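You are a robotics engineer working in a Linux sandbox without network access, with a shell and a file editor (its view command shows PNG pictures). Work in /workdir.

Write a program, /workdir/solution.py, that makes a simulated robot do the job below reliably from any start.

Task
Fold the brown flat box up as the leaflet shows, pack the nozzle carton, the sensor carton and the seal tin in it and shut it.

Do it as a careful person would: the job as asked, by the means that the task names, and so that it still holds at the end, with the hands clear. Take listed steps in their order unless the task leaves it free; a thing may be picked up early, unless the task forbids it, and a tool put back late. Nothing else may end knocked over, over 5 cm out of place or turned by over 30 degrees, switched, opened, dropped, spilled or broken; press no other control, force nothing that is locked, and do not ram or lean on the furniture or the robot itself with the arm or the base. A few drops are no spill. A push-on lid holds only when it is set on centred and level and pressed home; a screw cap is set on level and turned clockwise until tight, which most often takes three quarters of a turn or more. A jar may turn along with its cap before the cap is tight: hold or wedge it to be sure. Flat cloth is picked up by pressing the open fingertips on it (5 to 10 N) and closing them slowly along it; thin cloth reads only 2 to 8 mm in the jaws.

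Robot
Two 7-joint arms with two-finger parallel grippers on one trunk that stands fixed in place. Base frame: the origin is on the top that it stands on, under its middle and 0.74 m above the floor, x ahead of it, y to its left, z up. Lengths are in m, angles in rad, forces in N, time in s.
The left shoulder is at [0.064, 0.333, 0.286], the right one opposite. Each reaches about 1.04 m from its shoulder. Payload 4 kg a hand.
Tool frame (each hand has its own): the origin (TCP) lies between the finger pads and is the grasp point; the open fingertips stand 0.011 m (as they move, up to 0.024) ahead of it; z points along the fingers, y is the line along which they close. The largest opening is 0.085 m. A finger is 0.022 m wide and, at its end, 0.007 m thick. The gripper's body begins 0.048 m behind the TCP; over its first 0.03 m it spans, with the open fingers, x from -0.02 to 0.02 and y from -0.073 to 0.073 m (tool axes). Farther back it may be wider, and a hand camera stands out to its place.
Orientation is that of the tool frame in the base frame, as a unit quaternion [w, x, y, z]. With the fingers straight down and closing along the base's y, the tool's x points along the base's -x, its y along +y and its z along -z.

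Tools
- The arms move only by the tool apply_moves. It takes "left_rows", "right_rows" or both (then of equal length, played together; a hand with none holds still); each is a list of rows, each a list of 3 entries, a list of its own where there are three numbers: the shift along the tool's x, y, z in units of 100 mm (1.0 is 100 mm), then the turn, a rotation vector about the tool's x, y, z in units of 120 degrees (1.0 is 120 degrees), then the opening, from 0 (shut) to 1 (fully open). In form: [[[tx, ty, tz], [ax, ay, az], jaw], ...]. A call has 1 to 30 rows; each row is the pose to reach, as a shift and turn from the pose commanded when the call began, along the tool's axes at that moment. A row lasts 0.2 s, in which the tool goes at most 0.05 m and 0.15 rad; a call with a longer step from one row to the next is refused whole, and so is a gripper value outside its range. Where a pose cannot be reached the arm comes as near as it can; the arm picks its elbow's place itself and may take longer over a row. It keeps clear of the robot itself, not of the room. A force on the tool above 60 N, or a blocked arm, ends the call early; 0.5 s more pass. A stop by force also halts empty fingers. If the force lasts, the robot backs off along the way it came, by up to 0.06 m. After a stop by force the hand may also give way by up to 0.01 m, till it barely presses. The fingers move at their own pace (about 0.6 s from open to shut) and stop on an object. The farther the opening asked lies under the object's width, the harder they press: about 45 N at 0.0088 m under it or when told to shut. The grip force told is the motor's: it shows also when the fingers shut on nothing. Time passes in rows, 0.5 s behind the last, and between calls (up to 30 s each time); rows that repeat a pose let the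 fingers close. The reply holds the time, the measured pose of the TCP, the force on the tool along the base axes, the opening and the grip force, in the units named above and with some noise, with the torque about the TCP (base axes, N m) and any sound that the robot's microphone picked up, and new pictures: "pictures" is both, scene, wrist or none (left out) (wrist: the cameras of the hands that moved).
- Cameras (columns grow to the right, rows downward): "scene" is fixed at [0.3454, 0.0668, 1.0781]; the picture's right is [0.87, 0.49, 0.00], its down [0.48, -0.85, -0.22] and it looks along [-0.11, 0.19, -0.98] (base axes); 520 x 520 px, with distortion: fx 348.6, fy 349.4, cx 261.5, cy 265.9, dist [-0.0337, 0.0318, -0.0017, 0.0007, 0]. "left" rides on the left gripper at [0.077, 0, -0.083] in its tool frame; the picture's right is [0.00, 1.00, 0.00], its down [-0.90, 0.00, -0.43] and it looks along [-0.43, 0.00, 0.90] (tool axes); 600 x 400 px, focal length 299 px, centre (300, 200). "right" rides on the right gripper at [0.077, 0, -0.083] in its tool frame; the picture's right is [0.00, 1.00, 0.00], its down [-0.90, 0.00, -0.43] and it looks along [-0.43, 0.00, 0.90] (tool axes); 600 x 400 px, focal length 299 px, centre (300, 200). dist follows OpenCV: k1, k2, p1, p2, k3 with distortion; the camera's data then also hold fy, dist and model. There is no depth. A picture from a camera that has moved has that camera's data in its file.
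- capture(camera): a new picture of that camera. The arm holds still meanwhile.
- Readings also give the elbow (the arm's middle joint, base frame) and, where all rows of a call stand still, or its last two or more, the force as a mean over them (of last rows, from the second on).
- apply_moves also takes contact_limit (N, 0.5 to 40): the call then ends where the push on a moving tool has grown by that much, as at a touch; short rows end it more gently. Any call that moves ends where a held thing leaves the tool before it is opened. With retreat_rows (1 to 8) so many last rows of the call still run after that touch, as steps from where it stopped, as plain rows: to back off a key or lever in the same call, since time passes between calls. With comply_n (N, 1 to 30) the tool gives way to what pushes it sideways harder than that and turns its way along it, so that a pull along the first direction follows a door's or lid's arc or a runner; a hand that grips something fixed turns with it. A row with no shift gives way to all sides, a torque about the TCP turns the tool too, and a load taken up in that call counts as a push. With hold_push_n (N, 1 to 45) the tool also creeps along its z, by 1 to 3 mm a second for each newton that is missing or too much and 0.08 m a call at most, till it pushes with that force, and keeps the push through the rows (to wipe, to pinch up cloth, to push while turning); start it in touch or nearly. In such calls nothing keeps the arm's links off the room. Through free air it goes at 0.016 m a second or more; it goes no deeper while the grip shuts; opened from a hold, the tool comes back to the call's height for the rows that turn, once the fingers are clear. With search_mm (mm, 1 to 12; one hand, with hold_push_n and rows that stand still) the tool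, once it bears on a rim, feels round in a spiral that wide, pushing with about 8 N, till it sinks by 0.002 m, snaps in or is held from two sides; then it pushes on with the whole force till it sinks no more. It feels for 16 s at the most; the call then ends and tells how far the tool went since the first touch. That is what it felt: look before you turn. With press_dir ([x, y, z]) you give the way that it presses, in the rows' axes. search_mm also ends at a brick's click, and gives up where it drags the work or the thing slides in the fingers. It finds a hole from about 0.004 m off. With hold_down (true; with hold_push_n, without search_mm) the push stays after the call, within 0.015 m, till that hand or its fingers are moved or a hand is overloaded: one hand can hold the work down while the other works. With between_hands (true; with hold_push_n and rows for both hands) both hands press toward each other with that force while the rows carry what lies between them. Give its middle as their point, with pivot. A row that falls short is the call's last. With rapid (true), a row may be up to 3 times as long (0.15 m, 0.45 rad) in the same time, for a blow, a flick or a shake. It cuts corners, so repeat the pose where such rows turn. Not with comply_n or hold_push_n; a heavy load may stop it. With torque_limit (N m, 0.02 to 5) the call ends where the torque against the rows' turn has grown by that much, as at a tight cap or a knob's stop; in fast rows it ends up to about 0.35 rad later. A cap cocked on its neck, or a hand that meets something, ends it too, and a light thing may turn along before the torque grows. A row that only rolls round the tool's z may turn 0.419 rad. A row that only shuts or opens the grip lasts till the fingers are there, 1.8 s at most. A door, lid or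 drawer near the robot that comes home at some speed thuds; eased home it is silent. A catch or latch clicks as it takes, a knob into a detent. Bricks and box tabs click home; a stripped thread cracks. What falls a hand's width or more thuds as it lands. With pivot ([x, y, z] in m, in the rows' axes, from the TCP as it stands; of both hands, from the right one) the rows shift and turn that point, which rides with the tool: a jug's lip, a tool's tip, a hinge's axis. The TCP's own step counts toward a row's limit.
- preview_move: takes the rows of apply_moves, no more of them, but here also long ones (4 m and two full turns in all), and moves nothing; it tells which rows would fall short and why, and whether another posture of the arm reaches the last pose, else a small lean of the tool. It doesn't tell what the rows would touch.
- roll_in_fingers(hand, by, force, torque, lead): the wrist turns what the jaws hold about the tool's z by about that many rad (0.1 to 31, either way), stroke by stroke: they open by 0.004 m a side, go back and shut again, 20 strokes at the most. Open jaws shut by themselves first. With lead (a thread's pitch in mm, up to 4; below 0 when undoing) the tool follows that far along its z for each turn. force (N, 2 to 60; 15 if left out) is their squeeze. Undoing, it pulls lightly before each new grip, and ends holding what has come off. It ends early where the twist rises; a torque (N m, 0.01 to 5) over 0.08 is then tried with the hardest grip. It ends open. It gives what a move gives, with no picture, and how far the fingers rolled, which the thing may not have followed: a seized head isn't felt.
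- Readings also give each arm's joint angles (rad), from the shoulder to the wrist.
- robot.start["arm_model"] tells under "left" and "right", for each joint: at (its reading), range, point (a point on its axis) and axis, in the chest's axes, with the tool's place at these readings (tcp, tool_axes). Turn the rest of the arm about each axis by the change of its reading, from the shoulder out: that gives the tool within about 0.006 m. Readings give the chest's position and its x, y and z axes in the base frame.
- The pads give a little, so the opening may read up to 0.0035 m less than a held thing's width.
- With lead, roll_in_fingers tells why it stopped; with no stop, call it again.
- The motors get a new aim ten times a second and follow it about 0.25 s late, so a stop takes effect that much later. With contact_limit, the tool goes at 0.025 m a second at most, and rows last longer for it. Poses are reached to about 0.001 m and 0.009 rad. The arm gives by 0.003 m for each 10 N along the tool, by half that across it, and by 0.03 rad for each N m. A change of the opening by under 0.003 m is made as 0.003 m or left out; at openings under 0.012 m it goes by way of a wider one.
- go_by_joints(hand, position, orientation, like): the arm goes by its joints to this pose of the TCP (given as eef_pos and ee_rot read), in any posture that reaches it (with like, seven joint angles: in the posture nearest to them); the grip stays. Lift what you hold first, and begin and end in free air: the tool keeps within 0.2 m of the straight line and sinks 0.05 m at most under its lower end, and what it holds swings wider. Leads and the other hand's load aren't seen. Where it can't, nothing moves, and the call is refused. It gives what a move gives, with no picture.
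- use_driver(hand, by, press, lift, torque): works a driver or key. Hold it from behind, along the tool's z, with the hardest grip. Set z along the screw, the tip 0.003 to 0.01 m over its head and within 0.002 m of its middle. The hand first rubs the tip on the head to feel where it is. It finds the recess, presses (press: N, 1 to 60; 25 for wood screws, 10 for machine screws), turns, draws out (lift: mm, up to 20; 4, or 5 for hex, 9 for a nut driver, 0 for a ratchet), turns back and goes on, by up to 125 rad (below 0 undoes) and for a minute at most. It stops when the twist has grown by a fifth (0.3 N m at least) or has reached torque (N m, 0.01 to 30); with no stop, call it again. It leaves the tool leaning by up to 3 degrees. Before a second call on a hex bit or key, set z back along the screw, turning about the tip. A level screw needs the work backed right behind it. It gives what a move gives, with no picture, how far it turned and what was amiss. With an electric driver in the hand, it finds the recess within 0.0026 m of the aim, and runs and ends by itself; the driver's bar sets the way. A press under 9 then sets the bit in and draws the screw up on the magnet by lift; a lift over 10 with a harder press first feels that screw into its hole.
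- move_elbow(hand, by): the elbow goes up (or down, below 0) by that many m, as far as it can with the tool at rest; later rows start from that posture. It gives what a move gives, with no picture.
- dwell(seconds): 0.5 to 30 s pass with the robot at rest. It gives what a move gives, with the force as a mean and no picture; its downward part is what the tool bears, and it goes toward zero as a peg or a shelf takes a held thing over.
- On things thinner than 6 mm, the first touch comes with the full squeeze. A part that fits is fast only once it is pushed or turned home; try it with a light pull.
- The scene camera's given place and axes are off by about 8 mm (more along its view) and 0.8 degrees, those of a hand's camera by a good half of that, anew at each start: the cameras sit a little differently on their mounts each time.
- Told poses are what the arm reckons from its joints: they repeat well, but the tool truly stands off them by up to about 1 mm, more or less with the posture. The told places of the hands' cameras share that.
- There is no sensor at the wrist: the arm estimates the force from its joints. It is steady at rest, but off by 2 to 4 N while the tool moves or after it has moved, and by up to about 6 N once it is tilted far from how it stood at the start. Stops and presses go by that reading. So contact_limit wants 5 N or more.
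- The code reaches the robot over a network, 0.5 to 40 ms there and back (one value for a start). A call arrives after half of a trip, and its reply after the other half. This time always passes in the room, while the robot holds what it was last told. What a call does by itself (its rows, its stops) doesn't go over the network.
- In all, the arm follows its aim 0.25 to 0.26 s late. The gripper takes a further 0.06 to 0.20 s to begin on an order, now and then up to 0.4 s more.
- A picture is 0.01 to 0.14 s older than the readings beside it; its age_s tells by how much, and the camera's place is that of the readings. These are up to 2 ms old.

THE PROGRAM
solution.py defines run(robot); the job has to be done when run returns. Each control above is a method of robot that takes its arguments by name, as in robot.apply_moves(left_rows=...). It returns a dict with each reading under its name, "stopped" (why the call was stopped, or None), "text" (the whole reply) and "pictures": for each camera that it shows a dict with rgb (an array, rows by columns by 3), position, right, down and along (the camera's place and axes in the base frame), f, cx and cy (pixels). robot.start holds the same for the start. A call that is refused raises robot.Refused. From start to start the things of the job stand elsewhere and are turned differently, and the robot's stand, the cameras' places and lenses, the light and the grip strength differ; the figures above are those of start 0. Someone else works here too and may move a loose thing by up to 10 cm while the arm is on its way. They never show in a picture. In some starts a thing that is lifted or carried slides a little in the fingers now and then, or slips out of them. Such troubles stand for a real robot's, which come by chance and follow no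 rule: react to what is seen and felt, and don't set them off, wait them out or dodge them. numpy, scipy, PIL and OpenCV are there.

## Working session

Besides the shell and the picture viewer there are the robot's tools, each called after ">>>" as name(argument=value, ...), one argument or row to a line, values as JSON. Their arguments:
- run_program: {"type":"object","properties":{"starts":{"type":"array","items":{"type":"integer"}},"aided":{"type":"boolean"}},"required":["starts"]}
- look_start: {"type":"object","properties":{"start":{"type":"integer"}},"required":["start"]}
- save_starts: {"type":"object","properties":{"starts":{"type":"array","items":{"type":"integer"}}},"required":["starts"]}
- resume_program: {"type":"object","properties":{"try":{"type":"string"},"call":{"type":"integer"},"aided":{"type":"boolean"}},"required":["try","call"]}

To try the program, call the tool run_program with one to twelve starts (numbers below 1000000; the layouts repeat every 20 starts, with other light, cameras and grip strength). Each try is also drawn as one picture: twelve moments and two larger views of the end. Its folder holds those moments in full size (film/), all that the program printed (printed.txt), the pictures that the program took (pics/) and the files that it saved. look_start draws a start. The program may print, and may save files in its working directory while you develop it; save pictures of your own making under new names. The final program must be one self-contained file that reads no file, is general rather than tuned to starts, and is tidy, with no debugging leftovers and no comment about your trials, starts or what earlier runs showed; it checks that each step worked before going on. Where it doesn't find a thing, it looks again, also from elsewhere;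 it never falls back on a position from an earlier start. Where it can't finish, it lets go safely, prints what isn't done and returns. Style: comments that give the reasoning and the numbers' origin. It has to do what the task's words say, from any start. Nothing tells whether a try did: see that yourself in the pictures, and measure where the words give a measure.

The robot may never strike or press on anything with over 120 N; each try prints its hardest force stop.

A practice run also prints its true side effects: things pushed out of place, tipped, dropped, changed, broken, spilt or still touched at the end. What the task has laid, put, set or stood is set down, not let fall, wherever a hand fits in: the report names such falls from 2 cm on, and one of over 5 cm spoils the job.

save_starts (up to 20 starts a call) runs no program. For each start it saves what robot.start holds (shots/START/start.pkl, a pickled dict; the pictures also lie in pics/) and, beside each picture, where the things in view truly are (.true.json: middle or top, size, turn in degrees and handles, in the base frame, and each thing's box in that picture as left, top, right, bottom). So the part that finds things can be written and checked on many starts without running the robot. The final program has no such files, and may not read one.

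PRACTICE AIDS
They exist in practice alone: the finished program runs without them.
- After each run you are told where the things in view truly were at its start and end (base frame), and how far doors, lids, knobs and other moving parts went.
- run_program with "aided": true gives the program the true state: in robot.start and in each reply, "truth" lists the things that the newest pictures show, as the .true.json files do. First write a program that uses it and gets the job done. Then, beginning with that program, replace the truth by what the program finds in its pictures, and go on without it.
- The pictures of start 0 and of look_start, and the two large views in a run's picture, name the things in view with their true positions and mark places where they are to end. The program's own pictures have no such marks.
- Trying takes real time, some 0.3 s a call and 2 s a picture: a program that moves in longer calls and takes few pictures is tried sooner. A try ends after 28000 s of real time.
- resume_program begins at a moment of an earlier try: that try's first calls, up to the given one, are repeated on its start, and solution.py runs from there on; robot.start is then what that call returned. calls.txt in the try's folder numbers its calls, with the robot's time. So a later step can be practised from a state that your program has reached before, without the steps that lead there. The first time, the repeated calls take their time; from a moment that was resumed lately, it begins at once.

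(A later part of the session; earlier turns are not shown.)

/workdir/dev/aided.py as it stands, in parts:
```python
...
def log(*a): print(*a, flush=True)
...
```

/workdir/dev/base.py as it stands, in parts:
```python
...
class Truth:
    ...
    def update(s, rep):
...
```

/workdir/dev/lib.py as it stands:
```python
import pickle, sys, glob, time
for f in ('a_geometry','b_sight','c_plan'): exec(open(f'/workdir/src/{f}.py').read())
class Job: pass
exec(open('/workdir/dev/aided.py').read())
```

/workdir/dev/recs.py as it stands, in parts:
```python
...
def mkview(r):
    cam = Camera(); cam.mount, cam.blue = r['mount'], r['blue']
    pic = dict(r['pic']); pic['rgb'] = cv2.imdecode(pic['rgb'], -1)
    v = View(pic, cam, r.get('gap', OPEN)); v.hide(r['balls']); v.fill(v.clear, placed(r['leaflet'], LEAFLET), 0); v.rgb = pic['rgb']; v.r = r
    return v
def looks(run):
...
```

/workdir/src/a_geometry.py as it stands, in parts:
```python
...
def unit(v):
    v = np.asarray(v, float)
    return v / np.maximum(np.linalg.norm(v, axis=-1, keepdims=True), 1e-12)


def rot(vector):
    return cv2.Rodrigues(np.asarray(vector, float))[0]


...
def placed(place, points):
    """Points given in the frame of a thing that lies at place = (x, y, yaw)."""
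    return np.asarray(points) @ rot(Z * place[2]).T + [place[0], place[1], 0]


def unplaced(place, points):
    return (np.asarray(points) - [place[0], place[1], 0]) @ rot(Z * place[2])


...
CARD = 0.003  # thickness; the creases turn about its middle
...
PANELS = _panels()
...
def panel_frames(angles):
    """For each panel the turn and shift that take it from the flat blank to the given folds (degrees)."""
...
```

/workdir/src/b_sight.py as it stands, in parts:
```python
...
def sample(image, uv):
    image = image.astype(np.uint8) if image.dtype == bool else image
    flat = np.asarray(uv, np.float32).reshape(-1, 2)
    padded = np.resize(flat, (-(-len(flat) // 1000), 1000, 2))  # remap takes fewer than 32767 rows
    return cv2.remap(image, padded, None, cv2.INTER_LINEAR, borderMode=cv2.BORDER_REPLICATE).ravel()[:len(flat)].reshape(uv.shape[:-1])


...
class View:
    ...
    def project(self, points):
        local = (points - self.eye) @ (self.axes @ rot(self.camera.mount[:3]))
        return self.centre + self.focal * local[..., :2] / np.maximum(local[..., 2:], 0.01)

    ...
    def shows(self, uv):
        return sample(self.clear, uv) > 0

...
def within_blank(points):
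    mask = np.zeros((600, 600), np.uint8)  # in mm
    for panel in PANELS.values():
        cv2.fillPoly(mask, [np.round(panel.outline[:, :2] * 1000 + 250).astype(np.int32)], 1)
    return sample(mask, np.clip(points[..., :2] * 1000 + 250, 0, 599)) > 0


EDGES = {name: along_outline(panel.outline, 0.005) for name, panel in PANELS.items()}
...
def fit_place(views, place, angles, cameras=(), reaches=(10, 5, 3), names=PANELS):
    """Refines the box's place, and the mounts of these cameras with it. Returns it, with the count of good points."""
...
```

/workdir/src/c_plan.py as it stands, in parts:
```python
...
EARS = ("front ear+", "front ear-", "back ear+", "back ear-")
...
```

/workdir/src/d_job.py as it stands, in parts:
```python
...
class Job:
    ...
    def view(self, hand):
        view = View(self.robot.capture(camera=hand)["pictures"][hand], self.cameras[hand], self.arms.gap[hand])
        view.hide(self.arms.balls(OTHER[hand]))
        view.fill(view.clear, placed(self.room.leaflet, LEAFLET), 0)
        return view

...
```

View /workdir/pics/m1.png

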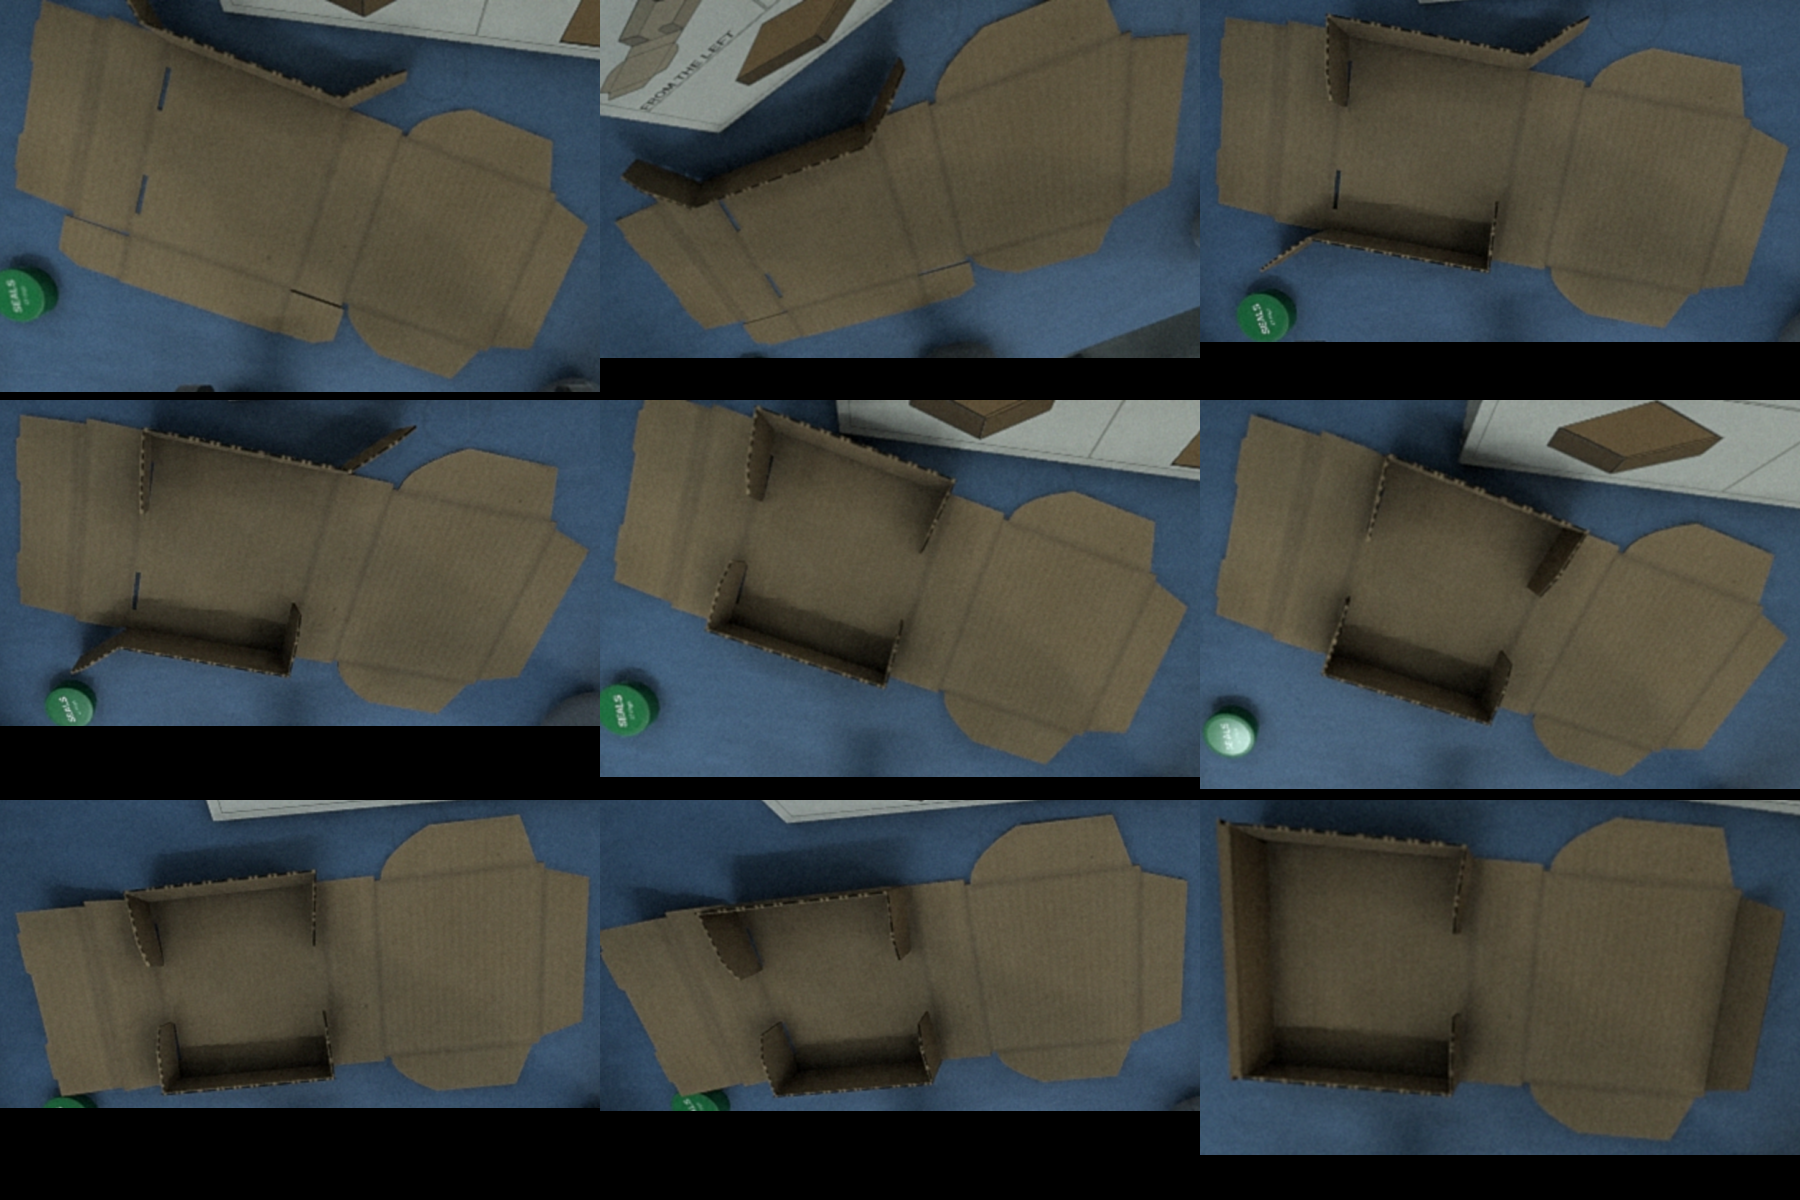

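```bash
cd /workdir; cat > dev/m2.py <<'EOF'
exec(open('/workdir/dev/recs.py').read())
LAB = np.full((600, 600), -1, np.int8)
for i, p in enumerate(PANELS.values()): cv2.fillPoly(LAB, [np.round(p.outline[:, :2] * 1000 + 250).astype(np.int32)], i)
def vis(view, place, angles):
    fr = panel_frames(angles); eye = unplaced(place, view.eye)
    pts = np.vstack([EDGES[n][0] @ R.T + t for n, (R, t) in fr.items()]); dr = np.vstack([EDGES[n][1] @ R.T for n, (R, t) in fr.items()])
    own = np.concatenate([[i] * len(EDGES[n][0]) for i, n in enumerate(fr)])
    hid = np.zeros(len(pts), bool)
    for i, (n, (R, t)) in enumerate(fr.items()):
        a, b = (pts - t) @ R, (eye - t) @ R
        s = (CARD / 2 - a[:, 2]) / (b[2] - a[:, 2]); hit = np.clip((a + s[:, None] * (b - a)) * 1000 + 250, 0, 599).round().astype(int)
        hid |= (s > 0.01) & (s < 1) & (LAB[hit[:, 1], hit[:, 0]] == i)
    return pts, dr, own, ~hid
def crease_mask():
    out = []
    for n, p in PANELS.items():
        P = EDGES[n][0]; m = np.zeros(len(P), bool)
        for k, q in PANELS.items():
            if q.parent and (k == n or q.parent == n): m |= (np.abs((P - q.crease) @ q.outward) < 0.0015) & (np.abs((P - q.crease) @ np.cross(q.outward, Z)) < np.abs((q.outline - q.crease) @ np.cross(q.outward, Z)).max())
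        out.append(m)
    return np.concatenate(out)
CM = crease_mask()
res = {k: [] for k in ('top', 'low', 'crease', 'rand', 'flat')}
for run in sorted(glob.glob('/workdir/runs/063_*')):
    row = {k: [] for k in res}
    for l in looks(run)[3::4]:
        for r in l['recs']:
            v = mkview(r); gx, gy = cv2.Sobel(v.light, -1, 1, 0, scale=1 / 8), cv2.Sobel(v.light, -1, 0, 1, scale=1 / 8)
            J = [cv2.GaussianBlur(a, (0, 0), 0.9) for a in (gx * gx, gx * gy, gy * gy)]
            pts, dr, own, ok = vis(v, l['place'], l['angles'])
            uv = v.project(placed(l['place'], pts)); d = unit(v.project(placed(l['place'], pts + 0.001 * dr)) - uv); nx, ny = -d[:, 1], d[:, 0]
            def E(uv): return np.sqrt(np.maximum(sample(J[0], uv) * nx * nx + 2 * sample(J[1], uv) * nx * ny + sample(J[2], uv) * ny * ny, 0))
            ok &= v.shows(uv); e = E(uv); oncard = (sample(v.warm, uv + 3 * d[:, ::-1] * [1, -1]) > 0.6) & (sample(v.warm, uv - 3 * d[:, ::-1] * [1, -1]) > 0.6)
            row['top'] += list(e[ok & ~CM & (pts[:, 2] > 0.03) & oncard]); row['low'] += list(e[ok & ~CM & (pts[:, 2] < 0.03) & (pts[:, 2] > 0.003) & oncard]); row['crease'] += list(e[ok & CM & (pts[:, 2] > 0.01) & oncard])
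            row['flat'] += list(e[ok & ~oncard])
            u2 = uv + np.random.randn(*uv.shape) * 25; row['rand'] += list(E(u2)[v.shows(u2) & (sample(v.warm, u2) > 0.6)])
    print(run[-7:], ' '.join('%s %s' % (k, (np.percentile(x, [10, 50, 90]) * 1000).round().astype(int)) for k, x in row.items() if len(x)))
    for k in res: res[k] += row[k]
bins = np.array([0, 5, 8, 12, 17, 24, 34, 48, 68, 100, 1000]) / 1000
for k in res: print(k, np.log((np.histogram(res[k], bins)[0] + 1) / len(res[k]) / (np.histogram(res['rand'], bins)[0] / len(res['rand']))).round(1))
EOF
python3 dev/m2.py
```

```text
start10 top [ 45 110 280] low [ 24  64 178] crease [ 66 113 283] rand [ 4 12 68] flat [ 17  50 177]
start11 top [ 49 136 343] low [ 27  74 213] crease [ 48  96 156] rand [ 5 13 71] flat [ 27  62 217]
start12 top [ 48 112 209] low [ 20  72 202] crease [ 10  58 145] rand [ 5 16 85] flat [ 22  90 226]
start17 top [ 97 158 253] low [ 28  98 255] crease [ 72 164 253] rand [ 4 12 73] flat [ 20  82 243]
_start3 top [ 53 127 254] low [ 30  87 234] crease [ 13  86 180] rand [ 8 17 85] flat [ 23  86 218]
_start4 top [ 75 133 225] low [ 28  91 200] crease [ 23 101 225] rand [ 6 13 49] flat [ 23  80 217]
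_start5 top [ 52 163 333] low [ 23  97 266] crease [ 65 155 389] rand [ 7 16 91] flat [ 22 105 265]
_start6 top [155 241 379] low [ 47  74 119] crease [103 219 322] rand [ 5 10 28] flat [ 18  79 307]
_start7 top [ 52 131 229] low [ 22  89 228] crease [ 22 106 208] rand [ 6 14 66] flat [ 17  68 215]
_start8 top [ 65 142 266] low [ 24  82 285] crease [  8  68 187] rand [ 5 12 67] flat [ 24  81 213]
top [-5.5 -5.  -3.7 -2.9 -2.3 -1.4 -0.6  0.4  1.3  2.4]
low [-5.5 -4.3 -3.  -1.7 -0.7  0.   0.6  1.   1.3  1.9]
crease [-3.5 -2.2 -1.6 -1.5 -1.3 -1.   0.1  0.7  1.4  2.1]
rand [0. 0. 0. 0. 0. 0. 0. 0. 0. 0.]
flat [-4.4 -3.3 -2.3 -1.3 -0.6 -0.   0.7  1.   1.2  1.8]
```

```bash
cd /workdir; cat > dev/meas.py <<'EOF'
def _cut_edges():
    """Points on the blank's cut edges, the direction of the edge at each, and the number of its panel."""
    parts = []
    for number, (name, panel) in enumerate(PANELS.items()):
        points, along = EDGES[name]
        cut = ~within_blank(points + 0.001 * np.cross(along, Z))
        parts.append((points[cut], along[cut], np.full(cut.sum(), number)))
    return [np.concatenate(part) for part in zip(*parts)]

PANEL_MAP = np.full((600, 600), -1, np.int8)
for i, p in enumerate(PANELS.values()): cv2.fillPoly(PANEL_MAP, [np.round(p.outline[:, :2] * 1000 + 250).astype(np.int32)], i)
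CUT, CUT_ALONG, CUT_PANEL = _cut_edges()
OUTL = np.array([np.vstack([p.outline] + [p.outline[-1]] * (12 - len(p.outline))) for p in PANELS.values()])
W = dict(region=0.35, e0=0.045, lo=-2.0, hi=2.5, warm=0.3, sig=0.9, other=0.3, dens=1)

class Likeness:
    def __init__(self, view):
        self.view = view
        self.field = ((view.card * 1.0 - view.bench - W['other'] * (~view.card & ~view.bench)) * view.clear).astype(np.float32)
        tensor = 0
        for image, weight in ((view.light, 1), (view.warm, W['warm'])):
            gx, gy = (cv2.Sobel(image, -1, *order, scale=weight / 8) for order in ((1, 0), (0, 1)))
            tensor = tensor + np.dstack([gx * gx, gx * gy, gy * gy])
        self.tensor = cv2.split(cv2.GaussianBlur(tensor, (0, 0), W['sig']))

    def region(self, R, t):
        mask = np.zeros(self.field.shape, np.uint8)
        for outline in np.round(self.view.project(OUTL @ R.transpose(0, 2, 1) + t[:, None]) * 8).astype(np.int32):
            cv2.fillPoly(mask, [outline], 1, shift=3)
        return cv2.mean(self.field, mask)[0] * cv2.countNonZero(mask)

    def edges(self, R, t):
        view = self.view
        points, along = (np.einsum("nij,nj->ni", R[CUT_PANEL], v) for v in (CUT, CUT_ALONG))
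        points += t[CUT_PANEL]
        start, end = (points - t[:, None]) @ R, (view.eye - t)[:, None] @ R
        share = (CARD / 2 - start[..., 2]) / (end[..., 2] - start[..., 2])
        hit = np.clip((start + share[..., None] * (end - start))[..., :2] * 1000 + 250.5, 0, 599).astype(int)
        hidden = ((share > 0.004) & (share < 1) & (PANEL_MAP[hit[..., 1], hit[..., 0]] == np.arange(len(R))[:, None])).any(axis=0)
        uv = view.project(points)
        seen = ~hidden & view.shows(uv)
        if not seen.any(): return 0
        uv = uv[seen]
        way = view.project(points[seen] + 0.005 * along[seen]) - uv
        length = np.linalg.norm(way, axis=1)
        dx, dy = unit(way).T
        xx, xy, yy = (sample(image, uv) for image in self.tensor)
        e = np.clip(0.9 * np.log(np.maximum(xx * dy * dy - 2 * xy * dx * dy + yy * dx * dx, 1e-9) / W['e0'] ** 2), W['lo'], W['hi'])
        if W['dens']:
            u = uv.astype(np.float32); sq = (u ** 2).sum(1)
            near = np.exp(-(sq[:, None] + sq - 2 * u @ u.T) / np.float32(2 * 2.0 ** 2))
            length = length / np.maximum(near @ length.astype(np.float32) / 5.0, 1)
        return e @ length

def posed(place, angles):
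    R, t = (np.array(part) for part in zip(*panel_frames(angles).values()))
    return rot(Z * place[2]) @ R, placed(place, t)

def likeness(likes, place, angles):
    R, t = posed(place, angles)
    return sum(W['region'] * l.region(R, t) + l.edges(R, t) for l in likes)

RANGE = {n: (0, 124) for n in PANELS if n != 'base'}; RANGE.update({n: (-60, 140) for n in EARS}); RANGE.update({n: (0, 104) for n in ('front', 'top', 'inner', 'back', 'lid')})
EOF
cat > dev/m3.py <<'EOF'
exec(open('/workdir/dev/recs.py').read()); exec(open('/workdir/dev/meas.py').read())
for a in sys.argv[2:]: k, v = a.split('='); W[k] = float(v)
err = {}; t0 = time.time(); cnt = 0
for run in sorted(glob.glob('/workdir/runs/063_*')):
    for l in looks(run)[::int(sys.argv[1])]:
        mv = l['moving'][0] if l['moving'] else None
        names = {'inner': ['front', 'top', 'inner'], 'lid': ['back', 'lid']}.get(mv, [mv] if mv in PANELS else [])
        if mv in EARS: names = [mv, 'side' + mv[-1]]
        if not names: continue
        likes = [Likeness(mkview(r)) for r in l['recs']]
        for n in names:
            if n not in l['seen']: continue
            A = np.arange(RANGE[n][0], RANGE[n][1] + 1, 3.0); S = np.array([likeness(likes, l['place'], {**l['angles'], n: a}) for a in A]); cnt += len(A)
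            F = A[S.argmax()] + np.array([-2, -1, 0, 1, 2]); SF = [likeness(likes, l['place'], {**l['angles'], n: a}) for a in F]; best = F[np.argmax(SF)]
            tr = l['angles'][n]; far = np.abs(A - tr) > 9; margin = max(S[~far].max(), max(SF) if abs(best - tr) < 9 else -1e9) - S[far].max()
            err.setdefault(n.rstrip('+-').split()[-1], []).append((best - tr, margin))
            if abs(best - tr) > 4 or margin < 15: print(run[-7:], l['n'], n, 'true %.0f est %.0f margin %.0f' % (tr, best, margin))
for k, e in err.items():
    e = np.array(e); print(k, len(e), 'err', np.percentile(e[:, 0], [0, 5, 50, 95, 100]).round(1), 'margin', np.percentile(e[:, 1], [0, 10, 50]).round())
print('ms/eval', (time.time() - t0) / cnt * 1000)
EOF
python3 dev/m3.py 1 dens=0 > /tmp/a.txt & python3 dev/m3.py 1 dens=1 > /tmp/b.txt; wait; cat /tmp/a.txt; echo; cat /tmp/b.txt
```

```text
start10 378 inner true 105 est 95 margin 2
start10 484 wing+ true 0 est 5 margin 80
start12 274 front ear+ true 95 est 90 margin 148
start12 324 top true 75 est 86 margin -22
start12 421 wing+ true 18 est 12 margin 21
start17 139 side+ true 4 est 9 margin 108
start17 340 top true 74 est 69 margin 1
start17 340 inner true 104 est 88 margin -1
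start17 466 wing+ true 0 est 5 margin 85
start17 534 wing+ true 0 est 5 margin 61
_start3 341 top true 74 est 99 margin -23
_start3 341 inner true 104 est 100 margin 59
_start3 449 wing+ true 2 est 7 margin 19
_start5 483 top true 75 est 98 margin -149
_start7 409 top true 75 est 90 margin -91
_start8 508 top true 75 est 104 margin -13
_start8 620 wing+ true 15 est 11 margin 29
side 75 err [-3.2 -2.   0.   2.8  4.6] margin [ 108.  461. 1189.]
ear 38 err [-4.8 -2.4 -0.2  1.8  3.5] margin [ 90. 132. 217.]
front 17 err [-3.7 -2.9  0.1  1.7  1.9] margin [173. 226. 723.]
top 8 err [-5.4 -4.8 13.1 27.5 29.1] margin [-149. -109.  -18.]
inner 8 err [-16.5 -14.2  -2.7   0.1   0.2] margin [ -1.   1. 106.]
flap 8 err [-3.4 -3.1 -0.8  3.2  3.4] margin [181. 221. 404.]
wing 38 err [-5.6 -4.  -0.1  4.9  4.9] margin [ 19.  57. 150.]
back 9 err [-2.5 -2.1 -0.4  0.3  0.3] margin [ 673.  673. 1960.]
lid 5 err [-2.5 -2.2 -0.8  0.   0.1] margin [375. 439. 565.]
ms/eval 4.590637948949348

start10 378 inner true 105 est 95 margin 4
start10 484 wing+ true 0 est 5 margin 77
start12 274 front ear+ true 95 est 90 margin 118
start12 324 top true 75 est 86 margin -12
start12 421 wing+ true 18 est 12 margin 20
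start17 139 side+ true 4 est 9 margin 104
start17 340 top true 74 est 69 margin 6
start17 466 wing+ true 0 est 5 margin 83
start17 534 wing+ true 0 est 5 margin 60
_start3 341 top true 74 est 99 margin -25
_start3 341 inner true 104 est 100 margin 63
_start3 449 wing+ true 2 est 7 margin 18
_start5 483 top true 75 est 98 margin -136
_start7 409 top true 75 est 90 margin -95
_start8 508 top true 75 est 81 margin 1
_start8 620 wing+ true 15 est 11 margin 28
side 75 err [-3.5 -2.   0.   2.8  4.6] margin [ 104.  455. 1119.]
ear 38 err [-4.8 -2.6 -0.2  2.4  3.5] margin [ 42. 107. 175.]
front 17 err [-3.7 -2.9  0.1  1.7  1.9] margin [216. 241. 679.]
top 8 err [-5.4 -4.5  8.5 24.1 24.5] margin [-136. -107.   -6.]
inner 8 err [-9.9 -7.9 -1.6  0.1  0.2] margin [  4.  20. 110.]
flap 8 err [-3.4 -3.1 -0.8  3.2  3.4] margin [178. 218. 396.]
wing 38 err [-5.6 -4.  -0.1  4.9  4.9] margin [ 18.  56. 147.]
back 9 err [-1.5 -1.5 -0.4  0.3  0.3] margin [ 563.  597. 1889.]
lid 5 err [-1.2 -1.1 -0.3  1.4  1.5] margin [266. 331. 431.]
ms/eval 6.030656136214817
```

```bash
cd /workdir; python3 - <<'EOF'
s = open('dev/meas.py').read()
s = s.replace("""        parts.append((points[cut], along[cut], np.full(cut.sum(), number)))""", """        if W['crease'] and name in ('top',): cut[:] = True
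        for side in ((1, -1) if W['two'] else (0,)):
            parts.append((points[cut] + Z * side * CARD / 2 * W['two'], along[cut], np.full(cut.sum(), number)))""")
s = s.replace("W = dict(region=0.35, e0=0.045, lo=-2.0, hi=2.5, warm=0.3, sig=0.9, other=0.3, dens=1)\n", "")
s = "W = dict(region=0.35, e0=0.045, lo=-2.0, hi=2.5, warm=0.3, sig=0.9, other=0.3, dens=0, two=0, crease=0, thick=0, fit=0)\nfor a in sys.argv[1:]:\n    if '=' in a: k, v = a.split('='); W[k] = float(v)\n" + s
s = s.replace("(share > 0.004)", "(share > 0.0005)").replace("return e @ length", "return e @ length / (2 if W['two'] else 1)")
s = s.replace("""        for outline in np.round(self.view.project(OUTL @ R.transpose(0, 2, 1) + t[:, None]) * 8).astype(np.int32):
            cv2.fillPoly(mask, [outline], 1, shift=3)""", """        O = np.concatenate([OUTL + Z * CARD / 2 * W['thick'], OUTL - Z * CARD / 2 * W['thick']], axis=1)
        for outline in np.round(self.view.project(O @ R.transpose(0, 2, 1) + t[:, None]) * 8).astype(np.int32):
            cv2.fillConvexPoly(mask, cv2.convexHull(outline), 1, shift=3)""")
open('dev/meas.py', 'w').write(s)
s = open('dev/m3.py').read()
s = s.replace("for a in sys.argv[2:]: k, v = a.split('='); W[k] = float(v)\n", "")
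s = s.replace("        likes = [Likeness(mkview(r)) for r in l['recs']]", "        likes = [Likeness(mkview(r)) for r in l['recs']]\n        if W['fit']: l['place'] = fit_place([k.view for k in likes], l['place'], l['angles'], reaches=(4, 3))[0]")
s = s.replace("A = np.arange(RANGE[n][0], RANGE[n][1] + 1, 3.0);", "A = np.round(l['angles'][n]) + np.arange(-12, 13, 3.0) + np.random.uniform(-1.5, 1.5);")
s = s.replace("            if abs(best - tr) > 4 or margin < 15: print", "            if 0: print").replace("err.setdefault(n.rstrip('+-').split()[-1], [])", "err.setdefault(n.rstrip('+-').split()[-1] + ('_lo' if tr < 30 and n[:4] in ('wing', 'side') else ''), [])")
s = s.replace("print(k, len(e), 'err', np.percentile(e[:, 0], [0, 5, 50, 95, 100]).round(1), 'margin', np.percentile(e[:, 1], [0, 10, 50]).round())", "print('%s %.1f±%.1f(%.0f)' % (k, e[:, 0].mean(), e[:, 0].std(), np.abs(e[:, 0]).max()), end=' ')")
s = s.replace("print('ms/eval'", "print(sys.argv[2:], 'ms/eval'")
open('dev/m4.py', 'w').write(s)
EOF
(python3 dev/m4.py 1; python3 dev/m4.py 1 fit=1;  python3 dev/m4.py 1 fit=1 thick=0.5; python3 dev/m4.py 1 fit=1 two=1 sig=0.5 thick=0.5 crease=1) > /tmp/a.txt &
(python3 dev/m4.py 1 fit=1 two=1 sig=0.5; python3 dev/m4.py 1 fit=1 two=1 sig=0.5 thick=1; python3 dev/m4.py 1 fit=1 crease=1 region=0.15 ) > /tmp/b.txt; wait; cat /tmp/a.txt /tmp/b.txt
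```

```text
side -0.0±1.4(4) side_lo 0.4±1.9(4) ear -0.2±1.5(4) front -0.1±1.7(4) top 1.7±5.8(10) inner 1.9±5.2(10) flap -0.2±2.2(3) wing_lo 1.1±3.0(5) wing -1.2±1.9(4) back -0.6±0.8(2) lid -1.0±0.9(3) [] ms/eval 6.282768717604291
side -0.1±0.8(2) side_lo 2.0±0.6(3) ear -0.1±1.3(3) front 0.6±1.1(3) top 0.4±6.1(10) inner 1.9±4.3(9) flap -0.5±0.9(1) wing_lo 3.0±1.5(6) wing -0.9±1.4(3) back -0.8±0.8(3) lid -1.1±1.0(3) ['fit=1'] ms/eval 7.625691970446606
side 0.4±0.8(2) side_lo 1.9±0.6(3) ear 0.0±1.4(3) front 0.8±1.0(2) top 1.0±5.7(10) inner 1.6±5.0(10) flap -0.3±0.9(2) wing_lo 2.8±1.4(6) wing -0.5±1.5(3) back -0.5±0.6(2) lid -0.7±1.2(3) ['fit=1', 'thick=0.5'] ms/eval 7.985324921345634
side 0.2±0.6(2) side_lo -0.3±0.6(2) ear -0.3±1.1(3) front 0.7±0.9(3) top 10.1±4.9(15) inner 2.5±4.4(13) flap -1.0±1.0(2) wing_lo 1.0±1.7(6) wing -0.8±1.8(4) back -0.3±0.5(1) lid -0.1±0.5(1) ['fit=1', 'two=1', 'sig=0.5', 'thick=0.5', 'crease=1'] ms/eval 9.196461725903688
side 0.0±0.6(1) side_lo -0.3±0.4(1) ear -0.2±1.1(3) front -0.3±1.5(3) top 1.8±5.1(15) inner 2.7±4.8(14) flap -1.1±0.9(2) wing_lo 1.0±1.8(5) wing -0.9±1.8(4) back -0.4±0.5(1) lid -0.2±0.4(1) ['fit=1', 'two=1', 'sig=0.5'] ms/eval 8.628462767781048
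side 0.3±0.6(2) side_lo -0.4±0.4(1) ear -0.2±1.2(3) front 0.8±1.3(3) top 0.9±2.3(6) inner 5.4±5.8(15) flap -0.8±1.1(2) wing_lo 1.0±1.7(6) wing -0.5±2.0(4) back 0.2±0.7(1) lid -0.2±0.9(2) ['fit=1', 'two=1', 'sig=0.5', 'thick=1'] ms/eval 8.6805933630325
side -0.1±0.8(2) side_lo 2.5±0.5(4) ear -0.1±1.3(3) front 0.6±1.2(3) top 0.7±5.8(10) inner 1.7±5.0(10) flap -1.0±1.0(2) wing_lo 3.7±1.4(6) wing -1.1±1.4(3) back -0.6±0.6(2) lid -0.8±1.1(3) ['fit=1', 'crease=1', 'region=0.15'] ms/eval 8.160277606342731
```

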